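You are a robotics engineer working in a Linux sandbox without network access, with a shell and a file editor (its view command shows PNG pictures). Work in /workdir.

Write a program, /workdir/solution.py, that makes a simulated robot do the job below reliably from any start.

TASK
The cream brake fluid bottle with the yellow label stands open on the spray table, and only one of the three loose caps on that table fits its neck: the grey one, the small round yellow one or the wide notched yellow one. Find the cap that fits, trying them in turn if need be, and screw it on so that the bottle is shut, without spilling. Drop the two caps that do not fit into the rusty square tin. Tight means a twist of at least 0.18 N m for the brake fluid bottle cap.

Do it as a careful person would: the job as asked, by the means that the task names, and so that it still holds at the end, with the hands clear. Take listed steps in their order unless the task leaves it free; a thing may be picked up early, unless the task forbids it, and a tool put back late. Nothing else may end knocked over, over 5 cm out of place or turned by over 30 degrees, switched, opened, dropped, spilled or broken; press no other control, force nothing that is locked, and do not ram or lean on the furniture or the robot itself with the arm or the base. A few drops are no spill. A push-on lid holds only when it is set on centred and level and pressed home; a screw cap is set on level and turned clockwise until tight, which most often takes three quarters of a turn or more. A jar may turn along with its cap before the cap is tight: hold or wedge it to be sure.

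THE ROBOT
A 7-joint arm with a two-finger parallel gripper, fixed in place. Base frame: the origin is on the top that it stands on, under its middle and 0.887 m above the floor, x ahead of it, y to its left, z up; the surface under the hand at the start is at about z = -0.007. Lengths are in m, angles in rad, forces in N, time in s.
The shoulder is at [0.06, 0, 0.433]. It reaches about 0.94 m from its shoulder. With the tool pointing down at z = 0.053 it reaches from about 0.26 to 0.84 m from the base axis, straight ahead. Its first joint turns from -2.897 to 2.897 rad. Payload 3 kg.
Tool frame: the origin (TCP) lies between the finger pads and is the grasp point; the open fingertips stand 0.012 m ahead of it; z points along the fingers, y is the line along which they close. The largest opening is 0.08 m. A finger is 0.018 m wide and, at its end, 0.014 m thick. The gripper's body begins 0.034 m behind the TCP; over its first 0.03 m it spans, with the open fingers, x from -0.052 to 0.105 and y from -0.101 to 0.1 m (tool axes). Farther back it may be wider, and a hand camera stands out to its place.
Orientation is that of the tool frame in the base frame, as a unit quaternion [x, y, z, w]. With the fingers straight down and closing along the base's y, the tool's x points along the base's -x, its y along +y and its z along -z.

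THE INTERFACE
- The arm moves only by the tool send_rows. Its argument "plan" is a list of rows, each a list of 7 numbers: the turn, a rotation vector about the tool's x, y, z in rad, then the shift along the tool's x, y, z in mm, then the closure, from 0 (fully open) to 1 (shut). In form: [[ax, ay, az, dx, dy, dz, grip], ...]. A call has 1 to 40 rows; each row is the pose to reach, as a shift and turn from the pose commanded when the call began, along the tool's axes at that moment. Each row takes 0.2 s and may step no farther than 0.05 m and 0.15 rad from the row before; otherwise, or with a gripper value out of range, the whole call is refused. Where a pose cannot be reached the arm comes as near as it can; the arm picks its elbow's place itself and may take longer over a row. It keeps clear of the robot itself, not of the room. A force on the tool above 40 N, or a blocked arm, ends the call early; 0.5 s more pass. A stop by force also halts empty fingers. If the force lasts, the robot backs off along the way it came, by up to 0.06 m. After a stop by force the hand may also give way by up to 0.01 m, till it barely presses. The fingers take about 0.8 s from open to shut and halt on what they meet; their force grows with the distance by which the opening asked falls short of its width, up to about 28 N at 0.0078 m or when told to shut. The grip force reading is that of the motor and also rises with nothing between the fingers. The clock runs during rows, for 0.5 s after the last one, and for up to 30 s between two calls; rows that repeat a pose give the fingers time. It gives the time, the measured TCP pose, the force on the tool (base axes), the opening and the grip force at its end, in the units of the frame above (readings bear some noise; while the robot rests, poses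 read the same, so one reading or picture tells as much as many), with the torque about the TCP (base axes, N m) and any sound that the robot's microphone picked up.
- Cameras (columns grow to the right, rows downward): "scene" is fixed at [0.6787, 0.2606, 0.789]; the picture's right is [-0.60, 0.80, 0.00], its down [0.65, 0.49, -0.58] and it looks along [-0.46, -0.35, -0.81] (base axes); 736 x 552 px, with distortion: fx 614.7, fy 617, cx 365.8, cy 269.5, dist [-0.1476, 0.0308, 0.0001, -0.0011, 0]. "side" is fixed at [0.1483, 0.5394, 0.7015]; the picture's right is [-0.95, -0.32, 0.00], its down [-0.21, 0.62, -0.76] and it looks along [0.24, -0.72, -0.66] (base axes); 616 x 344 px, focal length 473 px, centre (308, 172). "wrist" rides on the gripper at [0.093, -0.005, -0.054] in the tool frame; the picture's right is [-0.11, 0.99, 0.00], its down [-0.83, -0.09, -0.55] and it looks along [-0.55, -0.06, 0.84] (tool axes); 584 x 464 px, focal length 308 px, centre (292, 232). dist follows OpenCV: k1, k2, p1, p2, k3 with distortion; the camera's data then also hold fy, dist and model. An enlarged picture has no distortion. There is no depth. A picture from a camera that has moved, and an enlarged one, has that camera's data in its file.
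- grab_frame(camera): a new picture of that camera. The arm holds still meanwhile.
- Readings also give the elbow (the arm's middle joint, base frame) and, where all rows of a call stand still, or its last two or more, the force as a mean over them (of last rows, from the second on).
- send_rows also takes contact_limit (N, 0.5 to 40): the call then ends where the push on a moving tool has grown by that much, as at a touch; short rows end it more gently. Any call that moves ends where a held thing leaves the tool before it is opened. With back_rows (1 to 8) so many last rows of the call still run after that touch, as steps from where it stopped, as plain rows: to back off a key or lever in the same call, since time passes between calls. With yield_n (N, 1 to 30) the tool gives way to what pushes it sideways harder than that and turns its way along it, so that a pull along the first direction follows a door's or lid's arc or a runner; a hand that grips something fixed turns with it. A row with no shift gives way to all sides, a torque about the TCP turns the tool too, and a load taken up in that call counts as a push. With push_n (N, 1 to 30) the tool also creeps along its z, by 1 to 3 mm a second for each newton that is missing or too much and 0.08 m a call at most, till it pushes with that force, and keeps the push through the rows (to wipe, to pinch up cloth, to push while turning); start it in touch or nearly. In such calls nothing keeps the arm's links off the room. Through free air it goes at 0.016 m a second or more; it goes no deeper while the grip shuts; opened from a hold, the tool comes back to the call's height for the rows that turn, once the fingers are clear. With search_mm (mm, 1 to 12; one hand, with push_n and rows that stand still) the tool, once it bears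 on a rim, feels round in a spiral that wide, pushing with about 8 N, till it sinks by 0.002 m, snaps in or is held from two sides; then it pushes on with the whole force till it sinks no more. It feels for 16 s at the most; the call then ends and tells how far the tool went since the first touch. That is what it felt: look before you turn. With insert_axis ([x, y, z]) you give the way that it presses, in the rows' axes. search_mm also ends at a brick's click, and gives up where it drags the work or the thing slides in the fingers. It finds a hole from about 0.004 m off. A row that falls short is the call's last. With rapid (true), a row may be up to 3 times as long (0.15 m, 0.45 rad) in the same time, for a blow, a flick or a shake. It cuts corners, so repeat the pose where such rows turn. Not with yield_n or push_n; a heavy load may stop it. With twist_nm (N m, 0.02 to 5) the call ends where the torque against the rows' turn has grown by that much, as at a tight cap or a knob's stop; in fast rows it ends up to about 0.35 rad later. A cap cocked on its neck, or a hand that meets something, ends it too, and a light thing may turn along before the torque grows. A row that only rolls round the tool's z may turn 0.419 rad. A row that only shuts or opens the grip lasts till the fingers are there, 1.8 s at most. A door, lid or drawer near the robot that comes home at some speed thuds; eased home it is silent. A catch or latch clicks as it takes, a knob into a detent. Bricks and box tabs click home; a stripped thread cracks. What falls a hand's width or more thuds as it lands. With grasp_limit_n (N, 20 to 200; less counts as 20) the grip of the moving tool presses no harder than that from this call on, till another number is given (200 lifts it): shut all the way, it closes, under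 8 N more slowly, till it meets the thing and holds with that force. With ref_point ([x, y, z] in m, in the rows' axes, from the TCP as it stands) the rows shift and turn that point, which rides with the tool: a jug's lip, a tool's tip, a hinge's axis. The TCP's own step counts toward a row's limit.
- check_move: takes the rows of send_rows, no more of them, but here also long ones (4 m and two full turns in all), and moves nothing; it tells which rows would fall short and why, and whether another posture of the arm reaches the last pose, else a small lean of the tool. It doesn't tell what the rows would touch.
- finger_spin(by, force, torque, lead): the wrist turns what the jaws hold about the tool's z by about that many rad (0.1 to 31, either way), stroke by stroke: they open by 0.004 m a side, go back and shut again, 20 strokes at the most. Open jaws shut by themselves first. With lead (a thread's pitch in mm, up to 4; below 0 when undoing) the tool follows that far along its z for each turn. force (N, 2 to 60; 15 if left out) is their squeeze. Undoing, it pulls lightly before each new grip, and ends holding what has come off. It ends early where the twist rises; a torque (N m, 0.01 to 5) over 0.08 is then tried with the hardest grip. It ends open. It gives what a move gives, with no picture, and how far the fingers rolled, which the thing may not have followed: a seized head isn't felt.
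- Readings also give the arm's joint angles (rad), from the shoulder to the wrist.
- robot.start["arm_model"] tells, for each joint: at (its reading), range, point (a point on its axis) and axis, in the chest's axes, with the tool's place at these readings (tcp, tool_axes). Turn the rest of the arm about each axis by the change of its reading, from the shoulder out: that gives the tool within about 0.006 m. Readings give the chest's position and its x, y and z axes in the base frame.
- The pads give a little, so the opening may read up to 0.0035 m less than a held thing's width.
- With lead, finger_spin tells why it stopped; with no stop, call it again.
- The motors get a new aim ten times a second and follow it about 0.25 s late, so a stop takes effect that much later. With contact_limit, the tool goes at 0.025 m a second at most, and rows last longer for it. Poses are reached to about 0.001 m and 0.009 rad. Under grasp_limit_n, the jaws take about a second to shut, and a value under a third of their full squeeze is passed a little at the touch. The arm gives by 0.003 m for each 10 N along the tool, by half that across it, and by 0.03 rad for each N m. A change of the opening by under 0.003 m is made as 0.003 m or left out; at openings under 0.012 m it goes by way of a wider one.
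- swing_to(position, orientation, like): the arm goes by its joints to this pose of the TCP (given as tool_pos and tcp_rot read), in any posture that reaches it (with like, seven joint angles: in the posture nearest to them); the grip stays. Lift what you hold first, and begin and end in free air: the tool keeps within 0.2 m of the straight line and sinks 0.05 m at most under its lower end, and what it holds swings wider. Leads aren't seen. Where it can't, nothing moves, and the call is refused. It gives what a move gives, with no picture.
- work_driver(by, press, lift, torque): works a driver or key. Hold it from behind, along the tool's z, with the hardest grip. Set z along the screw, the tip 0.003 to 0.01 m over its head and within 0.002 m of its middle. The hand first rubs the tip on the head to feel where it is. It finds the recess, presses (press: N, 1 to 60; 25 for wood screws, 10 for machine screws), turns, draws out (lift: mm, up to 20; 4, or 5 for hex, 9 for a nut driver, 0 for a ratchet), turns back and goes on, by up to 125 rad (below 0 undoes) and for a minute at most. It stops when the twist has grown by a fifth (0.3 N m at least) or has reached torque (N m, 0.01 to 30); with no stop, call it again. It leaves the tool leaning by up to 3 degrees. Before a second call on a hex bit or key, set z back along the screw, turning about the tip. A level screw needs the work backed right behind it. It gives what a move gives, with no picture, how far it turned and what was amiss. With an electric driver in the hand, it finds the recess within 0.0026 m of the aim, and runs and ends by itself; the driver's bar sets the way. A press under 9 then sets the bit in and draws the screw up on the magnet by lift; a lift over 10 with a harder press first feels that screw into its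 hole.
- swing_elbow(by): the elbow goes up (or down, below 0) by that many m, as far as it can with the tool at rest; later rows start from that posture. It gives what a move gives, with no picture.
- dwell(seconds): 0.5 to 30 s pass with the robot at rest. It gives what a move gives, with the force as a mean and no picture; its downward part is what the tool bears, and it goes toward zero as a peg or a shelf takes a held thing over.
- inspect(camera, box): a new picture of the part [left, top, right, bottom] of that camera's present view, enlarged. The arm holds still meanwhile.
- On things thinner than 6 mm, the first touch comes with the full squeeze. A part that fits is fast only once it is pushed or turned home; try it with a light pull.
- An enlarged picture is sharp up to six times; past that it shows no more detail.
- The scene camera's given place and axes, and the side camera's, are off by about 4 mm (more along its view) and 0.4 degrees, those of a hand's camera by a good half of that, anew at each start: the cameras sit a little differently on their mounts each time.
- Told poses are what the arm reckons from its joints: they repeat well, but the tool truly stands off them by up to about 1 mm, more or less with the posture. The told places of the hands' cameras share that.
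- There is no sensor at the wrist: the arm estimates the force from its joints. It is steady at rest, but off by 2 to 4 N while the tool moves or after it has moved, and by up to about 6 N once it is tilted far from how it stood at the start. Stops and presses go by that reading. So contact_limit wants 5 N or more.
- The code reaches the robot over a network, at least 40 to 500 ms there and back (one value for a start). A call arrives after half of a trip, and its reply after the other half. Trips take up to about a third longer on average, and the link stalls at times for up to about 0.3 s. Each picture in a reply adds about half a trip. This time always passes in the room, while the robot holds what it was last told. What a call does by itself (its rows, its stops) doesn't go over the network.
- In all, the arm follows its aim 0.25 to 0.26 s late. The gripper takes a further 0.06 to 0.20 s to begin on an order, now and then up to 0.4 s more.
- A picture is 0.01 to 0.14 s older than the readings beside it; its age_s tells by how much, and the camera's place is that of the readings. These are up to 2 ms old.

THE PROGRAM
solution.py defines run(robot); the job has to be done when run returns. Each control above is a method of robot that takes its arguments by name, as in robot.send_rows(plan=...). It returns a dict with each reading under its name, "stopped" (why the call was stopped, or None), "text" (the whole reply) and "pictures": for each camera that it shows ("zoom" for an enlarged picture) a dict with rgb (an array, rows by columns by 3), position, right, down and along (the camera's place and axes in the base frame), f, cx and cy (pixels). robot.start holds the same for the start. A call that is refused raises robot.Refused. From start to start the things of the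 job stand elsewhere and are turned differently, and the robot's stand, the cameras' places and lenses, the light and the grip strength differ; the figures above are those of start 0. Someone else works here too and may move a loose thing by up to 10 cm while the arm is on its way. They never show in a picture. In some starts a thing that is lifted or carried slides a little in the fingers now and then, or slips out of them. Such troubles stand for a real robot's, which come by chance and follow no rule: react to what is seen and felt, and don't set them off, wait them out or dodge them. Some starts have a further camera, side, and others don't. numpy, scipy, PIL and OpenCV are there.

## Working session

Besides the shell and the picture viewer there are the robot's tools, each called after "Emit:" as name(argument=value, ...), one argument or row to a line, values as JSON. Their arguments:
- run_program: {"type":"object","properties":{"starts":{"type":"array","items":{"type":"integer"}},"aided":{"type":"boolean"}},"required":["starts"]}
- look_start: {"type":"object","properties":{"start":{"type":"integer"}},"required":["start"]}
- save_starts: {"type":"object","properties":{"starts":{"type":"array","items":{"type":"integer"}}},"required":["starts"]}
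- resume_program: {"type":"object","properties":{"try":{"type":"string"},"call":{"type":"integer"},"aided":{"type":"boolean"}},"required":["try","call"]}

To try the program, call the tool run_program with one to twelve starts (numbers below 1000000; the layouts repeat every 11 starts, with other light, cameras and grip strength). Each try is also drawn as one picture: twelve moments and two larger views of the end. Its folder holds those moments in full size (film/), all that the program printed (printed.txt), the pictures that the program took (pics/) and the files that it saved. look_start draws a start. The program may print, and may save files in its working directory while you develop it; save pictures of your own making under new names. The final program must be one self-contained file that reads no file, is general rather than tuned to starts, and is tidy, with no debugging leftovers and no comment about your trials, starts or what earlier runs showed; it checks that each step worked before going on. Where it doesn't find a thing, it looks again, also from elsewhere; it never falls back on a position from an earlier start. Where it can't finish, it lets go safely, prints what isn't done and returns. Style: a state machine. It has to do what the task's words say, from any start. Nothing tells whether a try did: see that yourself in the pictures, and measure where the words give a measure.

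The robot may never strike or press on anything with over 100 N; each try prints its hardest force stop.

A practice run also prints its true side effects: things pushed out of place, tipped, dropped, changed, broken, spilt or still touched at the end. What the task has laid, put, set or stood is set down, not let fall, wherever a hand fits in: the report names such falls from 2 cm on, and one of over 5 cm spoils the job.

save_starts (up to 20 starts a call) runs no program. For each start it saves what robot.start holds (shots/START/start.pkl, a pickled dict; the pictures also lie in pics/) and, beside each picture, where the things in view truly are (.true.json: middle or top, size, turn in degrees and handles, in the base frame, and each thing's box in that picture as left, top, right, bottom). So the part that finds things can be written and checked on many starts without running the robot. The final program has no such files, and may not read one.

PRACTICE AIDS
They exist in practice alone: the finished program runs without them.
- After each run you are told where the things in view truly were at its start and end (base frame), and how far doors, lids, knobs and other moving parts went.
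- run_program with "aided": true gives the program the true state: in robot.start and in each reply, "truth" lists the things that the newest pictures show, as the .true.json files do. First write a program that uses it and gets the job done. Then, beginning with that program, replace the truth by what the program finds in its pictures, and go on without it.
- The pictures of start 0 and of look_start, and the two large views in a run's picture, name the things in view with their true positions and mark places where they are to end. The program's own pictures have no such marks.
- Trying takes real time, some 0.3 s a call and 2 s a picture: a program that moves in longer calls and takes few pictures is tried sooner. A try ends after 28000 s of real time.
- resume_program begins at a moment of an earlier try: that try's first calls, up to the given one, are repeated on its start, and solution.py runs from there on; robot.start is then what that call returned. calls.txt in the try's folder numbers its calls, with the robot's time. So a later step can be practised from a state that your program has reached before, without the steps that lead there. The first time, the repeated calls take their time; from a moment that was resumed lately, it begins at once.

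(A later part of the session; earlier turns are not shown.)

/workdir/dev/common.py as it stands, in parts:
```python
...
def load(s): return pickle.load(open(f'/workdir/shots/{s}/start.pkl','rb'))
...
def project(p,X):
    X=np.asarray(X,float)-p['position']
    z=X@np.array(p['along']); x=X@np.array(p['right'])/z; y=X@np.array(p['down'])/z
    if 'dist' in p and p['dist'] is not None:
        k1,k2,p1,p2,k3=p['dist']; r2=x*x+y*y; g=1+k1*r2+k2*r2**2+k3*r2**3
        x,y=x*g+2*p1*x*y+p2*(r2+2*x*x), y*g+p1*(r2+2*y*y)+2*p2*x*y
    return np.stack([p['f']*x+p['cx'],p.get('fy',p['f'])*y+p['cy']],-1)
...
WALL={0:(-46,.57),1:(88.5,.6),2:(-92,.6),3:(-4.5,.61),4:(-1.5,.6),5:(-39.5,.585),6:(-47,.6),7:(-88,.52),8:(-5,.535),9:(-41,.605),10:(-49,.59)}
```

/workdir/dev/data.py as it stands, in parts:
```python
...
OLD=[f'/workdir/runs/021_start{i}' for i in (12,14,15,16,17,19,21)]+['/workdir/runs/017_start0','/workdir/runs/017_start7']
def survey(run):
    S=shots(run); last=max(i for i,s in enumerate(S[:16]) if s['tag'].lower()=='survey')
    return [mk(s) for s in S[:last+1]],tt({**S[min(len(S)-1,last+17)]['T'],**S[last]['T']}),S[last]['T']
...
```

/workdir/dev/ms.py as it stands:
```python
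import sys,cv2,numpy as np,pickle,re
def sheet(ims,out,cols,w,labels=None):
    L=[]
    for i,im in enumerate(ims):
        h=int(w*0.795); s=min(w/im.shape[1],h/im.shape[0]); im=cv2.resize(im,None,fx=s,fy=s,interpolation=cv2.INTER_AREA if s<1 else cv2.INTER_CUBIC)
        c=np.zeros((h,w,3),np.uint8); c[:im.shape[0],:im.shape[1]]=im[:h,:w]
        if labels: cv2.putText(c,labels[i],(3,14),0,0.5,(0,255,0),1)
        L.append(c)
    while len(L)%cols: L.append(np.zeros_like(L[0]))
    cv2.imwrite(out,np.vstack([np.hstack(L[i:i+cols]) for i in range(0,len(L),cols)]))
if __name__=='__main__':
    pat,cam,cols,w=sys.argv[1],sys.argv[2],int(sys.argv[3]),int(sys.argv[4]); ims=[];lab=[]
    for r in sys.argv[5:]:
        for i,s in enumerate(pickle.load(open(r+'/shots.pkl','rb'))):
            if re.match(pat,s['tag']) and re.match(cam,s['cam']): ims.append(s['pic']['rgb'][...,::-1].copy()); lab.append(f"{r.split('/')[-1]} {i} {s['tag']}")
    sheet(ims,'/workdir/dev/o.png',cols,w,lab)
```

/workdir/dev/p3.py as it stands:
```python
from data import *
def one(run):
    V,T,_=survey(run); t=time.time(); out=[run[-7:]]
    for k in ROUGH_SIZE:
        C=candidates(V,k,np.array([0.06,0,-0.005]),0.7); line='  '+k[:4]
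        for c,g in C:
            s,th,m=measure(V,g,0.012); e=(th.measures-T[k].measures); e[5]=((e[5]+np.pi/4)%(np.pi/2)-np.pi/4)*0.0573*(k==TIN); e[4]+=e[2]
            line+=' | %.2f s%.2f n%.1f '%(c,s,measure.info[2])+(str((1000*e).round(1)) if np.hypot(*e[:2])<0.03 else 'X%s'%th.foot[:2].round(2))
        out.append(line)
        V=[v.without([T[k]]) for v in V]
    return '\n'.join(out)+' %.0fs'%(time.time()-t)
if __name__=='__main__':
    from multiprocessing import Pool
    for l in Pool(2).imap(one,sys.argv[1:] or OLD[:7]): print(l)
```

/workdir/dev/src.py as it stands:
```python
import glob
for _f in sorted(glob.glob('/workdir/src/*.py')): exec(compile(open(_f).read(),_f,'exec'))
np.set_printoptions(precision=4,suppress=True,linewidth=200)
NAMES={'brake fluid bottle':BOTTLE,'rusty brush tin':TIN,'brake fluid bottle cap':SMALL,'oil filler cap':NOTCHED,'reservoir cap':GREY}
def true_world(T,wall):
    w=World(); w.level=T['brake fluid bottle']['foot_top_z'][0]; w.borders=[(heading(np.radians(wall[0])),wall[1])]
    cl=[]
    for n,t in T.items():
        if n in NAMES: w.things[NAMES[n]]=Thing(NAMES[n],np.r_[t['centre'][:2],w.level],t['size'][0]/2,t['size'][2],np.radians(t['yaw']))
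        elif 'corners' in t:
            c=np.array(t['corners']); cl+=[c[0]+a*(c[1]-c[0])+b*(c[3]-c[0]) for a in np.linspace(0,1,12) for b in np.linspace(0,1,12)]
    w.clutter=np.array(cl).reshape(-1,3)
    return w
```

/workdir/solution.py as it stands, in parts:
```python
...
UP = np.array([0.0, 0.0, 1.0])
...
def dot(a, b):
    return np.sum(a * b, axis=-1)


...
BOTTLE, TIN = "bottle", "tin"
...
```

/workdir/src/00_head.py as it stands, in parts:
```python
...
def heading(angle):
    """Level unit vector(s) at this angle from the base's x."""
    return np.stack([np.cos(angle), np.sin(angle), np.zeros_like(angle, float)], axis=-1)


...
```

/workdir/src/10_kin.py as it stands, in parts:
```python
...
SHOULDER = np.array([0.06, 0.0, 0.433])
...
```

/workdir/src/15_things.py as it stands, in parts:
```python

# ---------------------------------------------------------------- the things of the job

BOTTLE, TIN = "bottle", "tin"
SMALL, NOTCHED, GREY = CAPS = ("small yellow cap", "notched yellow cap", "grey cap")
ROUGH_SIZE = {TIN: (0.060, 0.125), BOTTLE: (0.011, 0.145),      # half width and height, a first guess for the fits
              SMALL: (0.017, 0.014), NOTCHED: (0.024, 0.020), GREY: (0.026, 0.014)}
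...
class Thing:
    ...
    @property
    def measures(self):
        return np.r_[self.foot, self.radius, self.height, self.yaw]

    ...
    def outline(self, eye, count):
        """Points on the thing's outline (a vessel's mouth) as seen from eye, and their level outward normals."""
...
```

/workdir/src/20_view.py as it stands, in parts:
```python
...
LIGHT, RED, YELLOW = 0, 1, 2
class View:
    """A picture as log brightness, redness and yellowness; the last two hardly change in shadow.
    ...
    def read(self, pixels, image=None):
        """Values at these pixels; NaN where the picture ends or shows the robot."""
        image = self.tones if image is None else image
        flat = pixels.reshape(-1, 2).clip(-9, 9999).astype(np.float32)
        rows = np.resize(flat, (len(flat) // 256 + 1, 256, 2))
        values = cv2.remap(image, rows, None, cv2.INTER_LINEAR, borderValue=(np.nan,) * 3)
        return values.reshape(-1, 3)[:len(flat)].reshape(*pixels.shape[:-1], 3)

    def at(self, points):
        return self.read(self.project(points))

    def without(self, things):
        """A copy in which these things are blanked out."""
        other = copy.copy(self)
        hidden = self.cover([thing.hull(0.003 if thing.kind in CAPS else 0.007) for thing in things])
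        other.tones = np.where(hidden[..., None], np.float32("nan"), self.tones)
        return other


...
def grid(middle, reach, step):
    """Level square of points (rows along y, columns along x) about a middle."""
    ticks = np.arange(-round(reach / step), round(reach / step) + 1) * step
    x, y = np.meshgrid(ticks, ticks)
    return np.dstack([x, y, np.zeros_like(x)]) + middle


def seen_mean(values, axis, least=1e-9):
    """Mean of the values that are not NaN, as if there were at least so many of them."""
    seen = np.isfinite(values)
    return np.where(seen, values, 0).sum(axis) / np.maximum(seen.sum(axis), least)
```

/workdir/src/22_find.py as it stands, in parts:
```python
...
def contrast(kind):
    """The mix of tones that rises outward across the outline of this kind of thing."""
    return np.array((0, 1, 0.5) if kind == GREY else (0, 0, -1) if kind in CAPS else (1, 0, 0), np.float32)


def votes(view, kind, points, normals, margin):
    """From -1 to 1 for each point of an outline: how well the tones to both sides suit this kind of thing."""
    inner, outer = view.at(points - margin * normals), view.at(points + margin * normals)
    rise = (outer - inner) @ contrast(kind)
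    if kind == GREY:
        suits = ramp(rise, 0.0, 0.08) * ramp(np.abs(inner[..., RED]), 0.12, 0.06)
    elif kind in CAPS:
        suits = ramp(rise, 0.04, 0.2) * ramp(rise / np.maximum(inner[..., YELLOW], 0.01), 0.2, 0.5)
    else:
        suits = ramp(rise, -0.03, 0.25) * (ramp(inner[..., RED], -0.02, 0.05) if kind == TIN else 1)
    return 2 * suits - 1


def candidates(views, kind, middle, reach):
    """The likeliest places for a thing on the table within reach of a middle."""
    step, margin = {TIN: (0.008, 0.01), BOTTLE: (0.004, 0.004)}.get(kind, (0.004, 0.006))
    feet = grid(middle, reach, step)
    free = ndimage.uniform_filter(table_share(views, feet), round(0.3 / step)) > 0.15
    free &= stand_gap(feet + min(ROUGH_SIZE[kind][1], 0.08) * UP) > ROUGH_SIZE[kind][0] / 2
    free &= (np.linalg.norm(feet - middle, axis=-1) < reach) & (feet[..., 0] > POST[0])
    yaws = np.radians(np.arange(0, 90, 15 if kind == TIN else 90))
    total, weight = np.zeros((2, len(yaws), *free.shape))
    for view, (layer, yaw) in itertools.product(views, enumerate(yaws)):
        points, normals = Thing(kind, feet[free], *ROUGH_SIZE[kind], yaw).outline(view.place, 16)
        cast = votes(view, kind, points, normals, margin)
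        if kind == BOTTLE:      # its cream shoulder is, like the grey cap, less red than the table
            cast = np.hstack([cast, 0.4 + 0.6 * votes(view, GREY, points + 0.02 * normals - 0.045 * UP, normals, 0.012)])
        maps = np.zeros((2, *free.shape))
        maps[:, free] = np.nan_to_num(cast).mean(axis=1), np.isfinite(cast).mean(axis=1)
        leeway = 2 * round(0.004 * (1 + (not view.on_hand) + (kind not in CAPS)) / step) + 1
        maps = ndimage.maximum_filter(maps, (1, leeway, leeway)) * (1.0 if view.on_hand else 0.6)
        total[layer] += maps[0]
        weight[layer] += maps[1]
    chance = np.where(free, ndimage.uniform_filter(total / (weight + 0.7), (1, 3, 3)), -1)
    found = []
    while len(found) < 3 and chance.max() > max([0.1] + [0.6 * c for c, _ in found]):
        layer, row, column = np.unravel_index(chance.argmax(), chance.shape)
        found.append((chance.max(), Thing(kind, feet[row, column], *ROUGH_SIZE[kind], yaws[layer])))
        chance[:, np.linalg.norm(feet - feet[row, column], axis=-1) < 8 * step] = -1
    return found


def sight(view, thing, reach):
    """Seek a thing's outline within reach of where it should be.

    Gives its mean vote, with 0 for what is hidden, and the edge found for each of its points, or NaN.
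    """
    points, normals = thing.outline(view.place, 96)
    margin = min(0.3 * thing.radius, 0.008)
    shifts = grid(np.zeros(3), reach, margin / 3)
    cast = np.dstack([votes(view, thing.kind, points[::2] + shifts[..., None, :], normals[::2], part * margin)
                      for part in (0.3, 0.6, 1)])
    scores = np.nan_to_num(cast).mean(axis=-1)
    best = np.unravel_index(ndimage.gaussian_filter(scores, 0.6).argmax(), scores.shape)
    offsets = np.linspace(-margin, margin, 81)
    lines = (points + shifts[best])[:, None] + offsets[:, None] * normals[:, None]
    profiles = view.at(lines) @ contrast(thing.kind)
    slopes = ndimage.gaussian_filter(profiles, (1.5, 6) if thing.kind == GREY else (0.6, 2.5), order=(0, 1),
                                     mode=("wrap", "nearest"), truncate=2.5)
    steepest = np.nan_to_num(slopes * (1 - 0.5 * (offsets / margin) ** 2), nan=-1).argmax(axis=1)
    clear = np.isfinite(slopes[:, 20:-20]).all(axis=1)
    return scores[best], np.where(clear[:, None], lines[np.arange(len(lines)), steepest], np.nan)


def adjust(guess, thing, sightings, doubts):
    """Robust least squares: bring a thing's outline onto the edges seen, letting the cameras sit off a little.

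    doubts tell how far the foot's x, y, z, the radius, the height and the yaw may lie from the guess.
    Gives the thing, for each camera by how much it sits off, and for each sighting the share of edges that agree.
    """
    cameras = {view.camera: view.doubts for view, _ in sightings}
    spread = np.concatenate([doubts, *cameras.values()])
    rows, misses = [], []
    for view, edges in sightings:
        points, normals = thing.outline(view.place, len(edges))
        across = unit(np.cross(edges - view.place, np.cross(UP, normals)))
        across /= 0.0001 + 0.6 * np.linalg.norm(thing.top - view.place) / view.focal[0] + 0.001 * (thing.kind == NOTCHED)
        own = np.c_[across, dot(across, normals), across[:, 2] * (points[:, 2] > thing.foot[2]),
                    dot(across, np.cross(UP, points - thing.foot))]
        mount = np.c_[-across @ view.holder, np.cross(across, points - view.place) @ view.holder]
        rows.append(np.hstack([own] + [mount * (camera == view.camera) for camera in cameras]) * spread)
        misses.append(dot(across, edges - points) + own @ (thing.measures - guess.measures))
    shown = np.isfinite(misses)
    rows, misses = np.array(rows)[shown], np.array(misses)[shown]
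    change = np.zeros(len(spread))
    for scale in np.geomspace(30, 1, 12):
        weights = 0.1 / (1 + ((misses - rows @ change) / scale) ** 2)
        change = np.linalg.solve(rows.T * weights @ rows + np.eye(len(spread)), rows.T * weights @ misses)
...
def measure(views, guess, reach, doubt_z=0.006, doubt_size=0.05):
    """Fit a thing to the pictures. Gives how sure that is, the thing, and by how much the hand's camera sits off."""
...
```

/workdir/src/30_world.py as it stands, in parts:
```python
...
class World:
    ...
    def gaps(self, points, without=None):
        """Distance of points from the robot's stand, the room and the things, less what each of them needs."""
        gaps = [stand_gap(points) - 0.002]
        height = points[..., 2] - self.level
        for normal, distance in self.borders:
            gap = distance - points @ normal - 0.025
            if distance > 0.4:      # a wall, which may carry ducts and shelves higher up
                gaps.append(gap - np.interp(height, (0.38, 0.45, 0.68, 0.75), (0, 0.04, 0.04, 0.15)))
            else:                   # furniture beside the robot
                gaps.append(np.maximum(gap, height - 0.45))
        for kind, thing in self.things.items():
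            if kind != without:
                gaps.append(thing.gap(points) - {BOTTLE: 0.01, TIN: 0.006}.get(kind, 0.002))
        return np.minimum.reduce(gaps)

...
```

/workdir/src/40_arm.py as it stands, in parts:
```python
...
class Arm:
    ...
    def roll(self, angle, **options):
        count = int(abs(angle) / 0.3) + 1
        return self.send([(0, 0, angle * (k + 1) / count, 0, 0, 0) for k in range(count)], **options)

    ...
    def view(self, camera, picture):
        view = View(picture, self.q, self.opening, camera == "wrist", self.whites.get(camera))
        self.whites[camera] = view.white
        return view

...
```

View /workdir/dev/o.png

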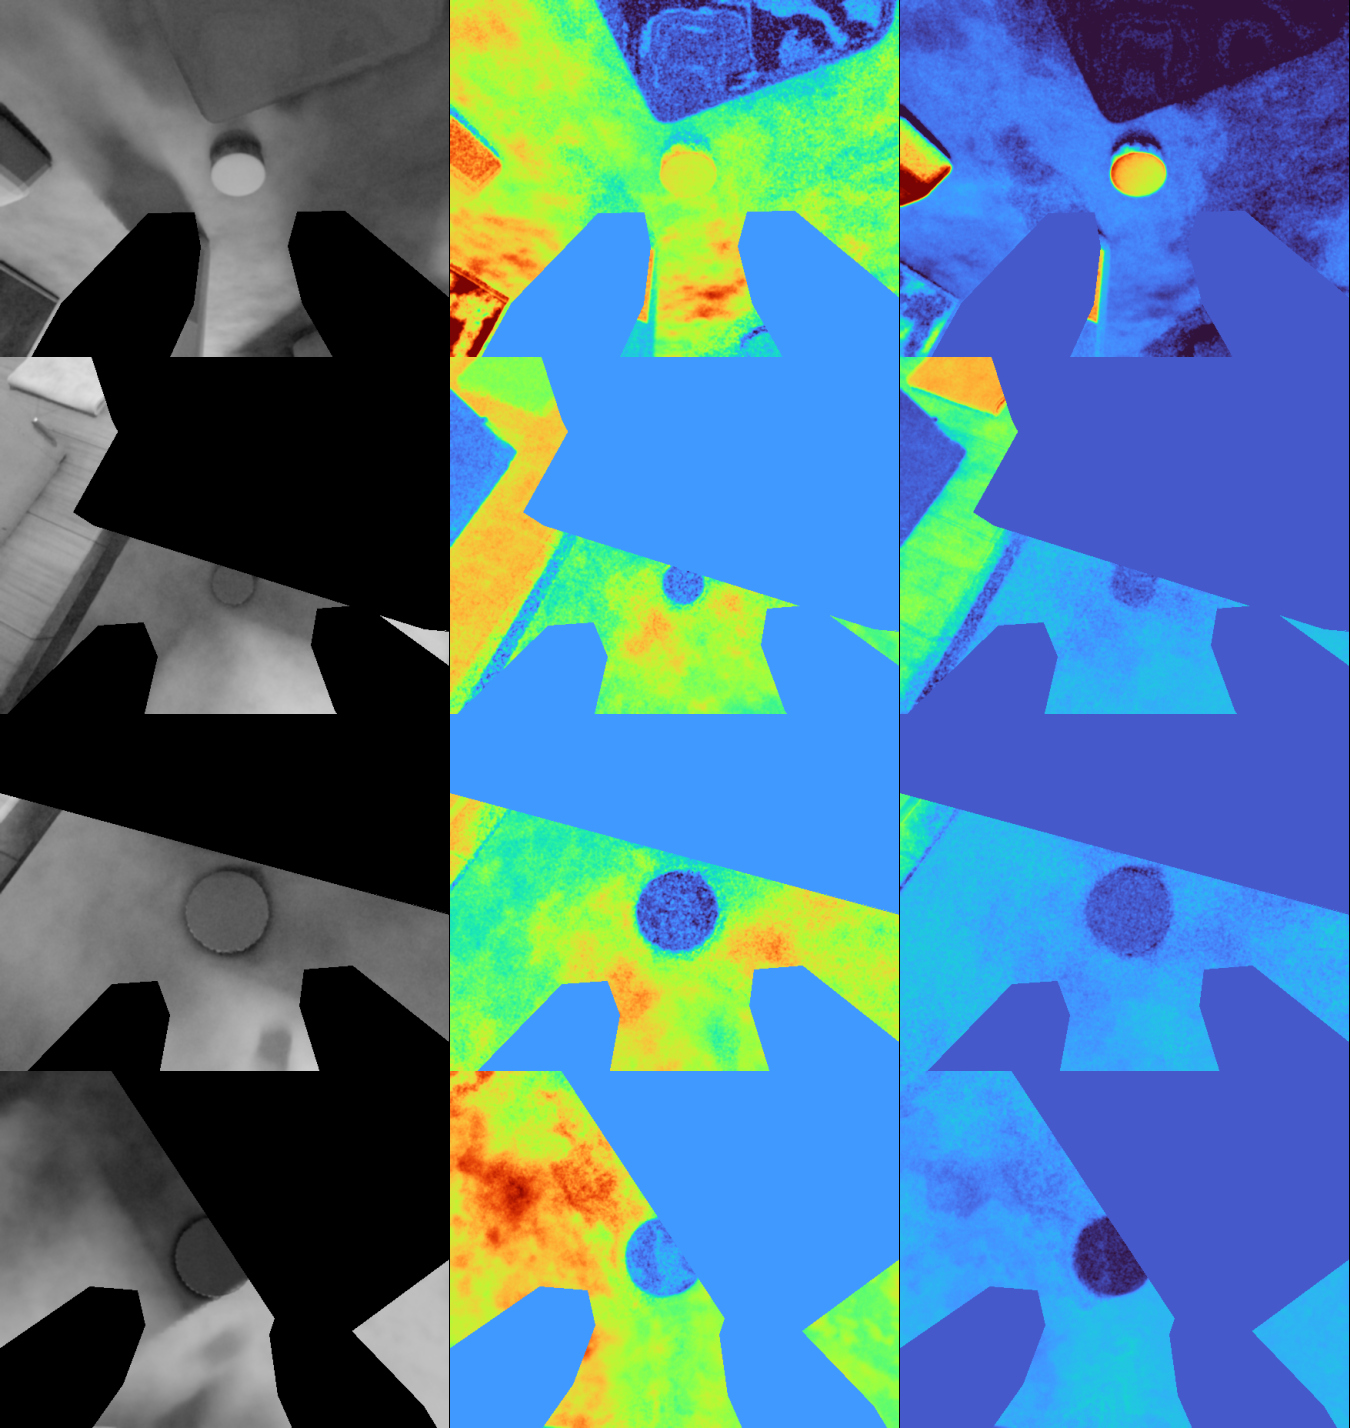

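```bash
cd /workdir && cat > src/21_room.py <<'E'


def ramp(value, zero, one):
    return np.clip((value - zero) / (one - zero), 0, 1)


def table_share(views, points, least=1.0):
    """From 0 to 1: how far the pictures show the table's own warm tone at these points."""
    tones = np.array([view.at(points) for view in views])
    red, yellow = tones[..., RED], tones[..., YELLOW]
    return seen_mean(ramp(red, 0.03, 0.07) * ramp(red, 0.45, 0.35) * ramp(yellow, 0.36, 0.28), 0, least)


def find_borders(views, level):
    """Straight lines where the warm table top gives way to grey, as (outward normal, distance).

    The first and longest is taken for the wall; the table's ends are sought square to it.
    """
    step, near = 0.01, 0.2
    blurred = [cv2.blur(view.tones, (3, 3)) for view in views]
    out, along = np.meshgrid(np.arange(near, 1.0, step), np.arange(-1.0, 1.0, step), indexing="ij")

    def longest(angle, least):
        points = out[..., None] * heading(angle) + along[..., None] * heading(angle + np.pi / 2) + level * UP
        tones = np.array([view.read(view.project(points), image) for view, image in zip(views, blurred)])
        inner, outer = tones[:, :-3], tones[:, 3:]
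        edge = (ramp(inner[..., RED] - outer[..., RED], 0.03, 0.12) * ramp(outer[..., RED], 0.11, 0.05)
                * ramp(inner[..., RED], 0.6, 0.45) * ramp(outer[..., YELLOW], 0.22, 0.14))
        lengths = ndimage.uniform_filter1d(seen_mean(edge, 0).sum(axis=1) * step, 3)
        distances = out[:-3, 0] + 1.5 * step
        best = np.argmax(lengths * (distances > least))
        return lengths[best], angle, distances[best]

    _, angle, _ = max(longest(a, 0.4) for a in np.radians(np.arange(0, 360, 2.0)))
    length, angle, distance = max(longest(angle + a, 0.4) for a in np.radians(np.arange(-1.5, 2, 0.5)))
    find_borders.info=length
    if length < 0.2:
        return []
    ends = [longest(angle + quarter, 0.24) for quarter in (np.pi / 2, -np.pi / 2)]
    return [(heading(angle), distance)] + [(heading(a), d) for length, a, d in ends if length > 0.17]


def find_clutter(views, level, things):
    """Points of the table's map that bear something other than the things of the job."""
    points = grid(SHOULDER * (1, 1, 0) + (level + 0.025) * UP, 0.7, 0.005)
    views = [view.without(things) for view in views if view.on_hand]
    seen = np.any([np.isfinite(view.at(points)[..., LIGHT]) for view in views], axis=0)
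    odd = ndimage.binary_opening(ndimage.median_filter(seen & (table_share(views, points) < 0.4), 3), np.ones((4, 4)))
    return points[odd]
E
python3 - <<'E'
s=open('/workdir/src/22_find.py').read()
s=s[s.index("\n\n# -------"):]
a=s.index("def votes"); b=s.index("def candidates")
s=s[:a]+'''def votes(view, kind, points, normals, margin):
    """From -1 to 1 for each point of an outline: how well the tones of the top and of its background suit a kind."""
    tops = points * (1, 1, 0) + points[..., 2].max(initial=-1) * UP
    inner, outer = view.at(tops - margin * normals), view.at(points + margin * normals)
    rise = (outer - inner) @ contrast(kind)
    if kind == GREY:
        suits = ramp(rise, 0.0, 0.13) * ramp(np.abs(inner[..., RED]), 0.17, 0.09)
    elif kind in CAPS:
        suits = ramp(rise, 0.06, 0.3) * ramp(rise / np.maximum(inner[..., YELLOW], 0.01), 0.2, 0.5)
    else:
        suits = ramp(rise, -0.04, 0.4) * (ramp(inner[..., RED], -0.04, 0.08) if kind == TIN else 1)
    return 2 * suits - 1


'''+s[b:]
a=s.index("def sight"); b=s.index("def adjust")
s=s[:a]+'''def sight(view, thing, reach):
    """Seek a thing's outline within reach of where it should be: for each of its points the edge found, or NaN."""
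    points, normals = thing.outline(view.place, 96)
    margin = min(0.3 * thing.radius, 0.008)
    shifts = grid(np.zeros(3), reach, margin / 3)
    cast = np.dstack([votes(view, thing.kind, points[::2] + shifts[..., None, :], normals[::2], part * margin)
                      for part in (0.3, 0.6, 1)])
    scores = ndimage.gaussian_filter(seen_mean(cast, -1, 0.3 * cast.shape[-1]), 0.6)
    best = np.unravel_index(np.argmax(scores - 0.1 * dot(shifts, shifts) / reach ** 2), scores.shape)
    offsets = np.linspace(-margin, margin, 81)
    lines = (points + shifts[best])[:, None] + offsets[:, None] * normals[:, None]
    slopes = ndimage.gaussian_filter(view.at(lines) @ contrast(thing.kind), (1.5, 6) if thing.kind == GREY else (0.6, 2.5),
                                     order=(0, 1), mode=("wrap", "nearest"), truncate=2.5)
    steepest = np.nan_to_num(slopes * (1 - 0.5 * (offsets / margin) ** 2), nan=-1).argmax(axis=1)
    edges = lines[np.arange(len(lines)), steepest]
    suits = np.fmax(*(votes(view, thing.kind, edges, normals, part * margin) for part in (0.25, 0.7))) > -0.1
    return np.where((suits & np.isfinite(slopes[:, 28:-28]).all(axis=1))[:, None], edges, np.nan)


'''+s[b:]
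s=s.replace('''        across /= 0.0001 + 0.6 * np.linalg.norm(thing.top - view.place) / view.focal[0] + 0.001 * (thing.kind == NOTCHED)
        own = np.c_[across, dot(across, normals), across[:, 2] * (points[:, 2] > thing.foot[2]),
                    dot(across, np.cross(UP, points - thing.foot))]
''','''        on_top = points[:, 2] > thing.foot[2]
        pixel = np.linalg.norm(thing.top - view.place) / view.focal[0]
        across /= (0.6 * pixel + np.where(on_top & (thing.kind != NOTCHED), 0.0001, 0.001))[:, None]
        own = np.c_[across, dot(across, normals), across[:, 2] * on_top, dot(across, np.cross(UP, points - thing.foot))]
''')
a=s.index("def measure")
s=s[:a]+'''def measure(views, guess, reach, doubt_z=0.006, doubt_size=0.05, doubt_xy=0.03):
    """Fit a thing to the pictures.

    Gives how many whole outlines' worth of edges agree, the thing, and by how much the hand's camera sits off.
    """
    doubts = (doubt_xy, doubt_xy, doubt_z, doubt_size * guess.radius, doubt_size * guess.height, 0.2)
    thing = guess
    for _ in range(2):
        sightings = [(view, sight(view, thing, reach * (1 if view.on_hand else 1.5))) for view in views]
        thing, mounts, agree, change = adjust(guess, thing, sightings, doubts)
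    measure.info=(np.round([np.isfinite(e[:,0]).mean() for _,e in sightings],2),agree.round(2),np.linalg.norm(change))
    return np.sum(agree ** 2), thing, mounts.get("wrist")
'''
open('/workdir/src/22_find.py','w').write(s)
s=open('/workdir/src/15_things.py').read().replace("(0.011, 0.145)","(0.0113, 0.145)").replace("= 2.9,","= 2.85,")
open('/workdir/src/15_things.py','w').write(s)
s=open('/workdir/src/30_world.py').read()
a=s.index("        for normal, distance in self.borders:"); b=s.index("        for kind, thing in self.things")
s=s[:a]+'''        for normal, distance in self.borders[:1]:       # the wall, which may carry ducts and shelves higher up
            gaps.append(distance - points @ normal - np.interp(height, (0.38, 0.45, 0.68, 0.75), (0.025, 0.065, 0.065, 0.175)))
        for normal, distance in self.borders[1:]:       # furniture may stand a little beyond the table's ends
            gaps.append(np.maximum(distance + 0.045 - points @ normal, height - 0.45))
'''+s[b:]
open('/workdir/src/30_world.py','w').write(s)
E
cd dev; sed -i 's/for sub in (.*):/for sub in ([0,1,2,3,4],):/' p4.py; OMP_NUM_THREADS=1 python3 p3.py; python3 p4.py
cat > p8.py <<'E'
from data import *
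from common import load,WALL
def one(i):
    s=load(i); V=[View(c,p,np.array(s['joint angles']),0.08) for c,p in s['pictures'].items()]; out=[]
    for W in (V,[v for v in V if v.camera!='side']):
        B=find_borders(W,-0.005)
        out.append('%.2f '%find_borders.info+(' none' if not B else '%4.1f %4.0f '%((np.degrees(np.arctan2(B[0][0][1],B[0][0][0]))-WALL[i%11][0]+180)%360-180,1000*(B[0][1]-WALL[i%11][1]))+str([round(float(d),2) for n,d in B[1:]])))
    return i,' / '.join(out)
from multiprocessing import Pool
R=dict(Pool(2).map(one,range(55)))
for l in range(11): print(l,' | '.join(R[i] for i in range(l,55,11)))
E
OMP_NUM_THREADS=1 python3 p8.py
```

```text
start12
  tin | 0.60 s3.39 n1.5 [-4.1  0.5  0.3  0.6  4.  -1. ]
  bott | 0.64 s6.52 n2.5 [-1.6 -0.3 -0.  -1.   4.3  0. ] | 0.40 s1.16 n0.6 X[-0.03 -0.19]
  smal | 0.87 s5.97 n2.1 [-1.9  0.7  4.5 -0.3  4.3 -0. ]
  notc | 0.86 s5.96 n1.6 [-0.8  1.9  2.5 -0.   2.2  0. ]
  grey | 0.86 s4.76 n2.2 [-1.   0.5  4.2 -0.8  3.9 -0. ] 8s
start14
  tin | 0.68 s3.83 n2.0 [ 0.1 -0.6 -0.6 -0.7  1.9  0.6]
  bott | 0.71 s6.00 n2.6 [ 0.5 -0.9 -2.2 -1.  -1.1 -0. ]
  smal | 0.86 s5.63 n1.7 [ 0.  -1.   0.1 -0.1 -0.1 -0. ]
  notc | 0.88 s6.31 n2.0 [ 1.6  1.5  0.7 -1.  -0.1  0. ]
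  grey | 0.82 s6.44 n1.5 [-0.1  0.2 -1.4 -0.  -1.6  0. ] 9s
start15
  tin | 0.77 s5.44 n2.2 [ 0.7  0.8 -1.  -0.  -3.2  0.2]
  bott | 0.70 s7.00 n2.6 [-1.2 -1.9 -0.4 -1.2 -2.5 -0. ]
  smal | 0.89 s7.02 n1.5 [ 0.   0.1  0.7 -0.9  0.2  0. ]
  notc | 0.87 s6.59 n1.8 [ 0.8  0.5 -0.1 -1.  -1.2 -0. ]
  grey | 0.82 s4.06 n1.4 [-0.5 -0.8 -1.4 -0.9 -1.7 -0. ] 9s
start16
  tin | 0.66 s4.35 n1.5 [-1.1 -0.4  3.6 -1.2  3.3 -0.1]
  bott | 0.65 s5.21 n2.1 [-1.  -0.1  3.7 -0.9  3.4  0. ]
  smal | 0.85 s5.65 n1.7 [ 0.5 -0.4  5.8 -0.8  5.4  0. ]
  notc | 0.86 s6.00 n1.2 [ 0.8 -1.1  5.  -0.5  4.6 -0. ]
  grey | 0.63 s1.30 n1.1 [ 0.4 -0.8  4.6 -0.6  4.5 -0. ] 8s
start17
  tin | 0.74 s5.24 n2.4 [-3.2  0.1  4.2 -0.3  6.6 -0.2]
  bott | 0.60 s5.86 n2.7 [ 0.1  0.5  1.9 -1.2  1.8  0. ]
  smal | 0.81 s3.68 n2.2 [ 1.4 -1.7  2.7 -1.   2.4  0. ]
  notc | 0.88 s5.66 n1.7 [ 0.4 -0.7  4.4 -0.6  3.8  0. ]
  grey | 0.83 s4.62 n1.9 [-2.   1.4  2.8 -1.4  2.3  0. ] 9s
start19
  tin | 0.71 s4.77 n1.4 [-1.2  0.8  0.4 -0.1 -0.2  0.4]
  bott | 0.50 s7.00 n2.4 [-0.2  0.8  0.2 -1.2 -1.   0. ]
  smal | 0.84 s5.48 n0.9 [-0.6 -0.4 -0.2  0.1 -0.4 -0. ]
  notc | 0.88 s5.89 n1.2 [ 0.6  0.   0.2 -0.7 -0.4  0. ]
  grey | 0.77 s2.34 n0.9 [ 0.6  1.1 -0.8 -0.5 -0.9 -0. ] 9s
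start21
  tin | 0.83 s4.45 n1.8 [ 1.4  3.5 -1.3  0.2 -2.6 -0.9]
  bott | 0.61 s6.63 n1.9 [ 0.3  1.4 -0.5 -0.9 -1.3 -0. ]
  smal | 0.82 s4.58 n1.2 [-1.3  0.3  1.3 -0.7  1.   0. ]
  notc | 0.86 s5.96 n1.4 [ 1.1  0.1  0.9 -0.7  0.2 -0. ]
  grey | 0.83 s5.00 n1.7 [-0.7 -0.2  1.9 -1.7  1.3 -0. ] 9s
start14
  neck [0, 1, 2, 3, 4] 4.5 [-0.82 -0.22  0.38] 11.36 [-2.67  1.69 -0.39  0.46 -2.22 -0.6 ] (array([1.  , 1.  , 1.  , 0.98, 1.  ]), array([0.99, 0.94, 1.  , 0.98, 0.83]))
  seat0 1.0 [-0.27  0.15 -0.  ]
  cap 1.9 [ 0.36 -0.89 -0.19 -0.14 -0.1 ] (array([1., 1.]), array([0.96, 1.  ]))
     expect [-0.35 -1.41 14.69]
      grippe 0.37 [-1.04 -0.26 15.33]      lifted 0.22 [-1.06 -0.55 15.77]      up sma 0.32 [-1.12 -0.14 16.13]      over2  0.32 [-1.06 -0.13 16.2 ]      peck 0.35 [-1.24 -0.16 15.31]
start15
  neck [0, 1, 2, 3, 4] 4.9 [-0.17 -0.6  -3.79] 11.35 [ 2.2  -0.31  0.55  0.3   1.82  0.2 ] (array([1., 1., 1., 1., 1.]), array([0.97, 0.99, 1.  , 1.  , 0.99]))
  seat0 0.6 [ 0.11 -0.13  0.  ]
  cap 2.0 [-0.48 -0.61 -3.21 -0.59 -0.2 ] (array([1., 1.]), array([0.98, 1.  ]))
     expect [ 1.17 -0.24 18.01]
      grippe 0.49 [ 1.2  -0.01 18.16]      lifted 0.47 [ 1.5   0.04 18.4 ]      up sma 0.49 [ 0.83 -0.12 18.77]      over2  0.42 [ 1.    0.31 18.29]      peck 0.46 [ 1.36  0.74 18.06]
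start16
  neck [0, 1, 2, 3, 4] 5.0 [-0.03  0.14  2.35] 11.38 [-0.52 -1.47  0.25  4.31 -1.27  0.47] (array([1., 1., 1., 1., 1.]), array([1., 1., 1., 1., 1.]))
  seat0 0.6 [ 0.16 -0.08  0.  ]
  cap 2.0 [-0.3   0.59  2.63 -0.34 -0.1 ] (array([1., 1.]), array([1., 1.]))
     expect [ 0.61  0.8  11.77]
      grippe 0.33 [-0.05 -0.07 12.25]      lifted 0.17 [ 0.59 -0.08 12.36]      up sma 0.26 [-0.84  0.13 13.04]      over2  0.34 [ 0.05 -0.1  13.41]      peck 0.34 [-0.17  0.11 13.66]
start17
  neck [0, 1, 2, 3, 4] 5.0 [ 0.43 -0.04  1.84] 11.28 [ 1.7   2.19  0.01  1.11  0.84 -0.17] (array([1., 1., 1., 1., 1.]), array([1.  , 1.  , 0.99, 1.  , 1.  ]))
  seat0 1.0 [0.03 0.16 0.  ]
  cap 1.7 [-0.45  0.62  0.63 -0.06 -0.11] (array([1., 1.]), array([0.9 , 0.93]))
     expect [-0.44  0.14 13.77]
      grippe 0.17 [-0.92 -0.32 13.97]      lifted 0.34 [-0.71  0.12 14.5 ]      up sma 0.19 [-0.41  0.5  13.29]      over2  0.05 [-1.31 -0.13 14.46]      peck 0.28 [ 0.07 -0.56 13.43]
start19
  neck [0, 1, 2, 3, 4] 4.0 [ 0.72  0.42 -0.06] 11.33 [ 0.57  0.74 -0.5   1.23 -1.28 -0.25] (array([1.  , 0.91, 1.  , 1.  , 1.  ]), array([0.95, 0.79, 1.  , 0.71, 1.  ]))
  seat0 1.0 [-0.06  0.16 -0.  ]
  cap 2.0 [ 0.31 -0.69 -0.07 -0.15 -0.19] (array([1., 1.]), array([1.  , 0.99]))
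     expect [-0.42 -0.69 14.67]
      grippe 0.35 [-1.43 -0.14 15.21]      lifted 0.34 [-1.23  0.06 14.99]      up sma 0.30 [-0.93 -0.09 15.28]      over2  0.34 [-1.52 -0.29 15.03]      peck 0.37 [-1.49  0.02 15.45]      peck 0.35 [-1.49  0.17 15.4 ]
start21
  neck [0, 1, 2, 3, 4] 4.8 [ 0.17  0.57 -0.66] 11.36 [ 1.08  0.15 -0.81  1.16  2.02  0.18] (array([1., 1., 1., 1., 1.]), array([0.96, 1.  , 1.  , 1.  , 0.96]))
  seat0 0.8 [-0.13 -0.16 -0.  ]
  cap 2.0 [ 0.03 -0.9  -1.21  0.04 -0.2 ] (array([1., 1.]), array([1., 1.]))
     expect [-0.33  0.45 15.72]
      grippe 0.39 [-1.   -0.04 16.21]      lifted 0.38 [-1.42  0.15 16.4 ]      up sma 0.39 [-0.45 -0.15 16.22]      over2  0.38 [-0.95 -0.13 16.35]      peck 0.37 [-1.5  -0.08 16.26]
_start0
  neck [0, 1, 2, 3, 4] 4.9 [-0.69  0.31 -0.02] 11.30 [ 1.04  1.98 -0.42 -0.73  2.37 -0.68] (array([0.98, 1.  , 1.  , 1.  , 1.  ]), array([0.98, 1.  , 1.  , 0.99, 0.96]))
  seat0 1.0 [-0.2   0.29  0.  ]
  cap 1.8 [-0.64 -0.26 -0.28 -0.49 -0.36] (array([1., 1.]), array([0.88, 1.  ]))
     expect [ 0.51  0.19 14.68]
      grippe 0.38 [ 0.9   0.1  14.15]      lifted 0.28 [ 0.85 -0.03 14.49]      up sma 0.20 [ 1.75  0.58 13.67]      over2  0.25 [ 0.84  0.27 13.49]      peck 0.20 [ 0.81  0.01 13.96]
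_start7
  neck [0, 1, 2, 3, 4] 4.5 [ 0.31  0.32 -0.11] 11.41 [-0.81  3.49  0.75  0.37  0.86 -0.95] (array([1., 1., 1., 1., 1.]), array([0.96, 0.96, 1.  , 0.85, 0.95]))
  seat0 0.7 [-0.29  0.1  -0.  ]
  cap 2.0 [-0.23  0.13  0.13 -0.28 -0.16] (array([1., 1.]), array([0.99, 1.  ]))
     expect [-0.12  0.54 14.37]
      grippe 0.37 [-0.68  0.13 14.97]      lifted 0.37 [-0.9   0.08 15.56]      up sma 0.38 [-0.77 -0.01 15.35]      over2  0.38 [-0.33  0.16 15.32]      peck 0.37 [-0.43  0.14 14.96]
0 0.69 -0.5    5 [] / 0.66 -0.5    5 [] | 0.79 -0.5   -5 [0.7] / 0.65  0.5    5 [0.69] | 0.62 -0.5    5 [0.69, 0.37] / 0.56 -0.5    5 [0.37] | 0.66  0.0    5 [0.69] / 0.56  0.0    5 [0.69] | 0.77  0.5    5 [0.68, 0.35] / 0.77  0.5    5 [0.35]
1 0.35 -1.0    5 [0.8, 0.69] / 0.45 -90.0   95 [0.6] | 0.35 -92.0  -85 [] / 0.44 -89.5   95 [0.6] | 1.10  0.0   -5 [0.79, 0.7] / 0.44 -90.5   95 [0.61] | 0.60  0.5   -5 [0.77, 0.71] / 0.68  0.5   -5 [0.71] | 0.67 -1.0    5 [0.7] / 0.45 -90.0   95 [0.61]
2 0.59 -1.0   -5 [0.7, 0.33] / 0.59 -1.0   -5 [0.7, 0.33] | 0.70 -1.0   -5 [0.69] / 0.56 -1.0   -5 [0.7] | 0.71  0.0    5 [] / 0.70  0.0    5 [] | 0.46 -0.5   -5 [0.71] / 0.46 -0.5   -5 [0.71] | 0.56  0.5    5 [0.69] / 0.55  0.5    5 [0.69]
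3 0.66 -2.0  -15 [0.71] / 0.58 -1.0   -5 [] | 0.58 -1.0  -15 [0.72, 0.33] / 0.58 -1.0  -15 [0.33] | 0.87 -0.5   -5 [0.34] / 0.83 -0.5   -5 [0.34] | 0.84 -0.0   -5 [] / 0.83 -0.0   -5 [] | 0.84 -0.5   -5 [0.7] / 0.68 -0.5   -5 [0.7]
4 0.58 -0.5   -5 [0.71, 0.3] / 0.66  1.0    5 [0.31] | 0.90  0.5    5 [0.32] / 0.80  1.0    5 [0.32] | 1.04  0.0   -5 [] / 1.00  0.0   -5 [] | 0.92  0.5    5 [0.71, 0.32] / 0.82  0.5    5 [0.71, 0.32] | 0.55  0.0   -5 [] / 0.56  1.0    5 []
5 0.60  0.0    0 [0.71] / 0.64  0.5    0 [0.71] | 0.64  0.5   10 [0.71, 0.33] / 0.85  0.5   10 [0.71] | 0.69 -1.5  -10 [0.71] / 0.68 -1.5  -10 [0.71] | 0.73 -0.5    0 [0.72] / 0.65 -0.5    0 [0.72] | 0.72  1.0   10 [0.7] / 0.54  1.0   10 [0.7]
6 0.67 -0.5   -5 [0.32] / 0.71 -0.5   -5 [0.32] | 0.75 -0.5   -5 [0.73, 0.31] / 0.75 -0.5   -5 [0.31] | 0.59 -0.5  -15 [0.73] / 0.56 -0.5   -5 [0.73] | 0.82 -0.0   -5 [] / 0.70 -0.0   -5 [] | 0.38 -0.0   -5 [0.73] / 0.29 88.5  125 [0.59]
7 0.77 -1.0    5 [0.74] / 0.63 -1.0    5 [0.74] | 0.53  0.0    5 [0.73] / 0.34 -1.0   -5 [0.74] | 0.63  0.5   15 [0.74] / 0.67  0.5   15 [0.74] | 0.74  0.0    5 [0.74] / 0.30 78.0  225 [] | 0.85 -0.5    5 [0.74, 0.29] / 0.38 -1.5   -5 [0.74]
8 0.53  0.0    0 [0.74, 0.28] / 0.44 -5.5   20 [0.25] | 0.83  0.0    0 [0.3] / 0.68  0.0    0 [0.3] | 0.52  0.5    0 [] / 0.70  0.5    0 [] | 0.81  0.0    0 [0.74, 0.3] / 0.87  0.0    0 [0.74, 0.3] | 0.87  0.0    0 [0.28] / 0.97  0.0    0 [0.28]
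9 0.88  0.0    0 [0.72, 0.33] / 0.88  0.0    0 [0.33] | 0.74  0.0    0 [0.73] / 0.71  0.0    0 [0.71] | 0.97  0.5    0 [0.72, 0.32] / 0.75  0.0    0 [0.72, 0.32] | 0.98  1.0   10 [0.72, 0.34] / 0.93  0.5   10 [0.72, 0.33] | 0.77  0.5    0 [0.72] / 0.60  0.5    0 [0.72]
10 0.75  0.5    5 [0.73, 0.31] / 0.43  0.5    5 [0.73] | 0.61  1.0   15 [0.73] / 0.26 -0.0    5 [0.73] | 0.70 -0.0    5 [0.73] / 0.70  1.0   15 [0.73] | 0.73  1.0   15 [0.72] / 0.77  1.0   15 [0.73] | 0.58  0.5   15 [0.31] / 0.57  0.5   15 []
```

```bash
cd /workdir && python3 - <<'E'
s=open('src/21_room.py').read()
s=s.replace("The first and longest is taken for the wall; the table's ends are sought square to it.","The first is the foot of the wall, which is pale; the table's ends are sought square to it.")
s=s.replace("def longest(angle, least):","def longest(angle, wall):")
s=s.replace("        lengths = ndimage.uniform","""        if wall:
            edge *= ramp(np.roll(outer[..., LIGHT], -4, axis=1) - inner[..., LIGHT], -0.45, -0.05)
        lengths = ndimage.uniform""")
s=s.replace("(distances > least)","(distances > (0.4 if wall else 0.24))").replace("longest(a, 0.4)","longest(a, True)").replace("longest(angle + a, 0.4)","longest(angle + a, True)").replace("quarter, 0.24)","quarter, False)")
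open('src/21_room.py','w').write(s)
E
cd dev; sed -i "s/+str(\[round(float(d),2) for n,d in B\[1:\]\])//" p8.py; OMP_NUM_THREADS=1 python3 p8.py
cat > p9.py <<'E'
from data import *
ims=[]
for run in OLD[:7]:
    V,T,_=survey(run); t=time.time(); B=find_borders(V,-0.005); print(run[-7:],'%.2f'%find_borders.info,[(round(np.degrees(np.arctan2(n[1],n[0]))),round(float(d),2)) for n,d in B],time.time()-t)
    C=find_clutter(V,T[BOTTLE].foot[2],T.values()); G=grid(np.array([0.2,0,0.02]),0.6,0.003)
    im=np.nan_to_num(np.nanmedian([np.where(np.isfinite(v.at(G)),v.read(v.project(G),v.rgb),np.nan) for v in V if v.on_hand],axis=0)).astype(np.uint8)[...,::-1].copy()
    for c in C: cv2.circle(im,tuple(np.round((c[:2]-G[0,0,:2])/0.003).astype(int).tolist()),0,(255,0,0),-1)
    ims.append(im[::-1])
sheet(ims,'o.png',4,420)
E
python3 p9.py 2>&1 | grep -v -i nan
```

```text
0 0.69 -0.5    5  / 0.65 -0.5    5  | 0.79 -0.5   -5  / 0.65  0.5    5  | 0.56 -0.5    5  / 0.56 -0.5    5  | 0.66  0.0    5  / 0.52  0.0    5  | 0.73  0.5    5  / 0.73  0.5    5 
1 0.36  0.0   -5  / 0.44 -90.0   95  | 0.25 91.0  185  / 0.46 -90.0   95  | 1.04  0.0   -5  / 0.44 -90.5   95  | 0.56  0.5   -5  / 0.61  0.5   -5  | 0.69 -0.5    5  / 0.44 -90.0   95 
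2 0.52 -1.0   -5  / 0.52 -1.0   -5  | 0.61 -1.0   -5  / 0.50 -1.0   -5  | 0.51  0.0    5  / 0.50  0.0    5  | 0.42 -2.0   -5  / 0.42 -2.0   -5  | 0.56  0.5    5  / 0.55  0.5    5 
3 0.65 -2.0  -15  / 0.57 -1.0   -5  | 0.58 -1.0  -15  / 0.58 -1.0  -15  | 0.87 -0.5   -5  / 0.83 -0.5   -5  | 0.84 -0.0   -5  / 0.83 -0.0   -5  | 0.81 -0.5   -5  / 0.68 -0.5   -5 
4 0.58 -0.5   -5  / 0.66  1.0    5  | 0.90  0.5    5  / 0.80  0.5    5  | 1.05  0.0   -5  / 0.99  0.0   -5  | 0.92  0.5    5  / 0.82  0.5    5  | 0.55  0.0   -5  / 0.56  1.0    5 
5 0.60  0.0    0  / 0.64  0.5    0  | 0.62  0.5   10  / 0.82  0.5   10  | 0.69 -1.5  -10  / 0.68 -1.5  -10  | 0.71 -0.5    0  / 0.62 -0.5    0  | 0.72  1.0   10  / 0.52  1.0   10 
6 0.67 -0.5   -5  / 0.71 -0.5   -5  | 0.75 -0.5   -5  / 0.75 -0.5   -5  | 0.58 -0.5  -15  / 0.56 -0.5   -5  | 0.74 -0.0   -5  / 0.62 -0.0   -5  | 0.35 -0.0   -5  / 0.29 -16.5  -65 
7 0.73 -0.5    5  / 0.58 -0.5    5  | 0.53  0.0    5  / 0.34 -1.0   -5  | 0.60  0.5   15  / 0.63  0.5   15  | 0.74  0.0    5  / 0.25  1.5    5  | 0.82 -0.5    5  / 0.32 -1.5   -5 
8 0.53  0.0    0  / 0.44 -5.5   20  | 0.83  0.0    0  / 0.68  0.0    0  | 0.52  0.5    0  / 0.70  0.5    0  | 0.81  0.0    0  / 0.86  0.0    0  | 0.88  0.0    0  / 0.97  0.0    0 
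9 0.88  0.0    0  / 0.88  0.0    0  | 0.71  0.0    0  / 0.68  0.0    0  | 0.97  0.5    0  / 0.72  0.0    0  | 0.99  1.0   10  / 0.85  0.5   10  | 0.76  0.5    0  / 0.58  0.5    0 
10 0.75  0.5    5  / 0.41  0.5    5  | 0.60  1.0   15  / 0.22 -0.0    5  | 0.70 -0.0    5  / 0.69  1.0   15  | 0.73  1.0   15  / 0.77  1.0   15  | 0.58  0.5   15  / 0.56  0.5   15 
start12 0.35 [(88, 0.6), (178, 0.79), (-2, 0.52)] 1.385960578918457
start14 0.68 [(-5, 0.6), (85, 0.72), (-95, 0.33)] 1.7044734954833984
start15 0.88 [(-2, 0.6), (-92, 0.31)] 1.6933519840240479
start16 0.70 [(-41, 0.59), (49, 0.71), (-131, 0.32)] 1.4555697441101074
start17 0.88 [(-47, 0.6), (43, 0.73), (-136, 0.32)] 1.2987079620361328
start19 0.86 [(-5, 0.54), (85, 0.74), (-95, 0.29)] 1.4138576984405518
start21 0.63 [(-48, 0.61), (42, 0.72)] 1.3564801216125488
```

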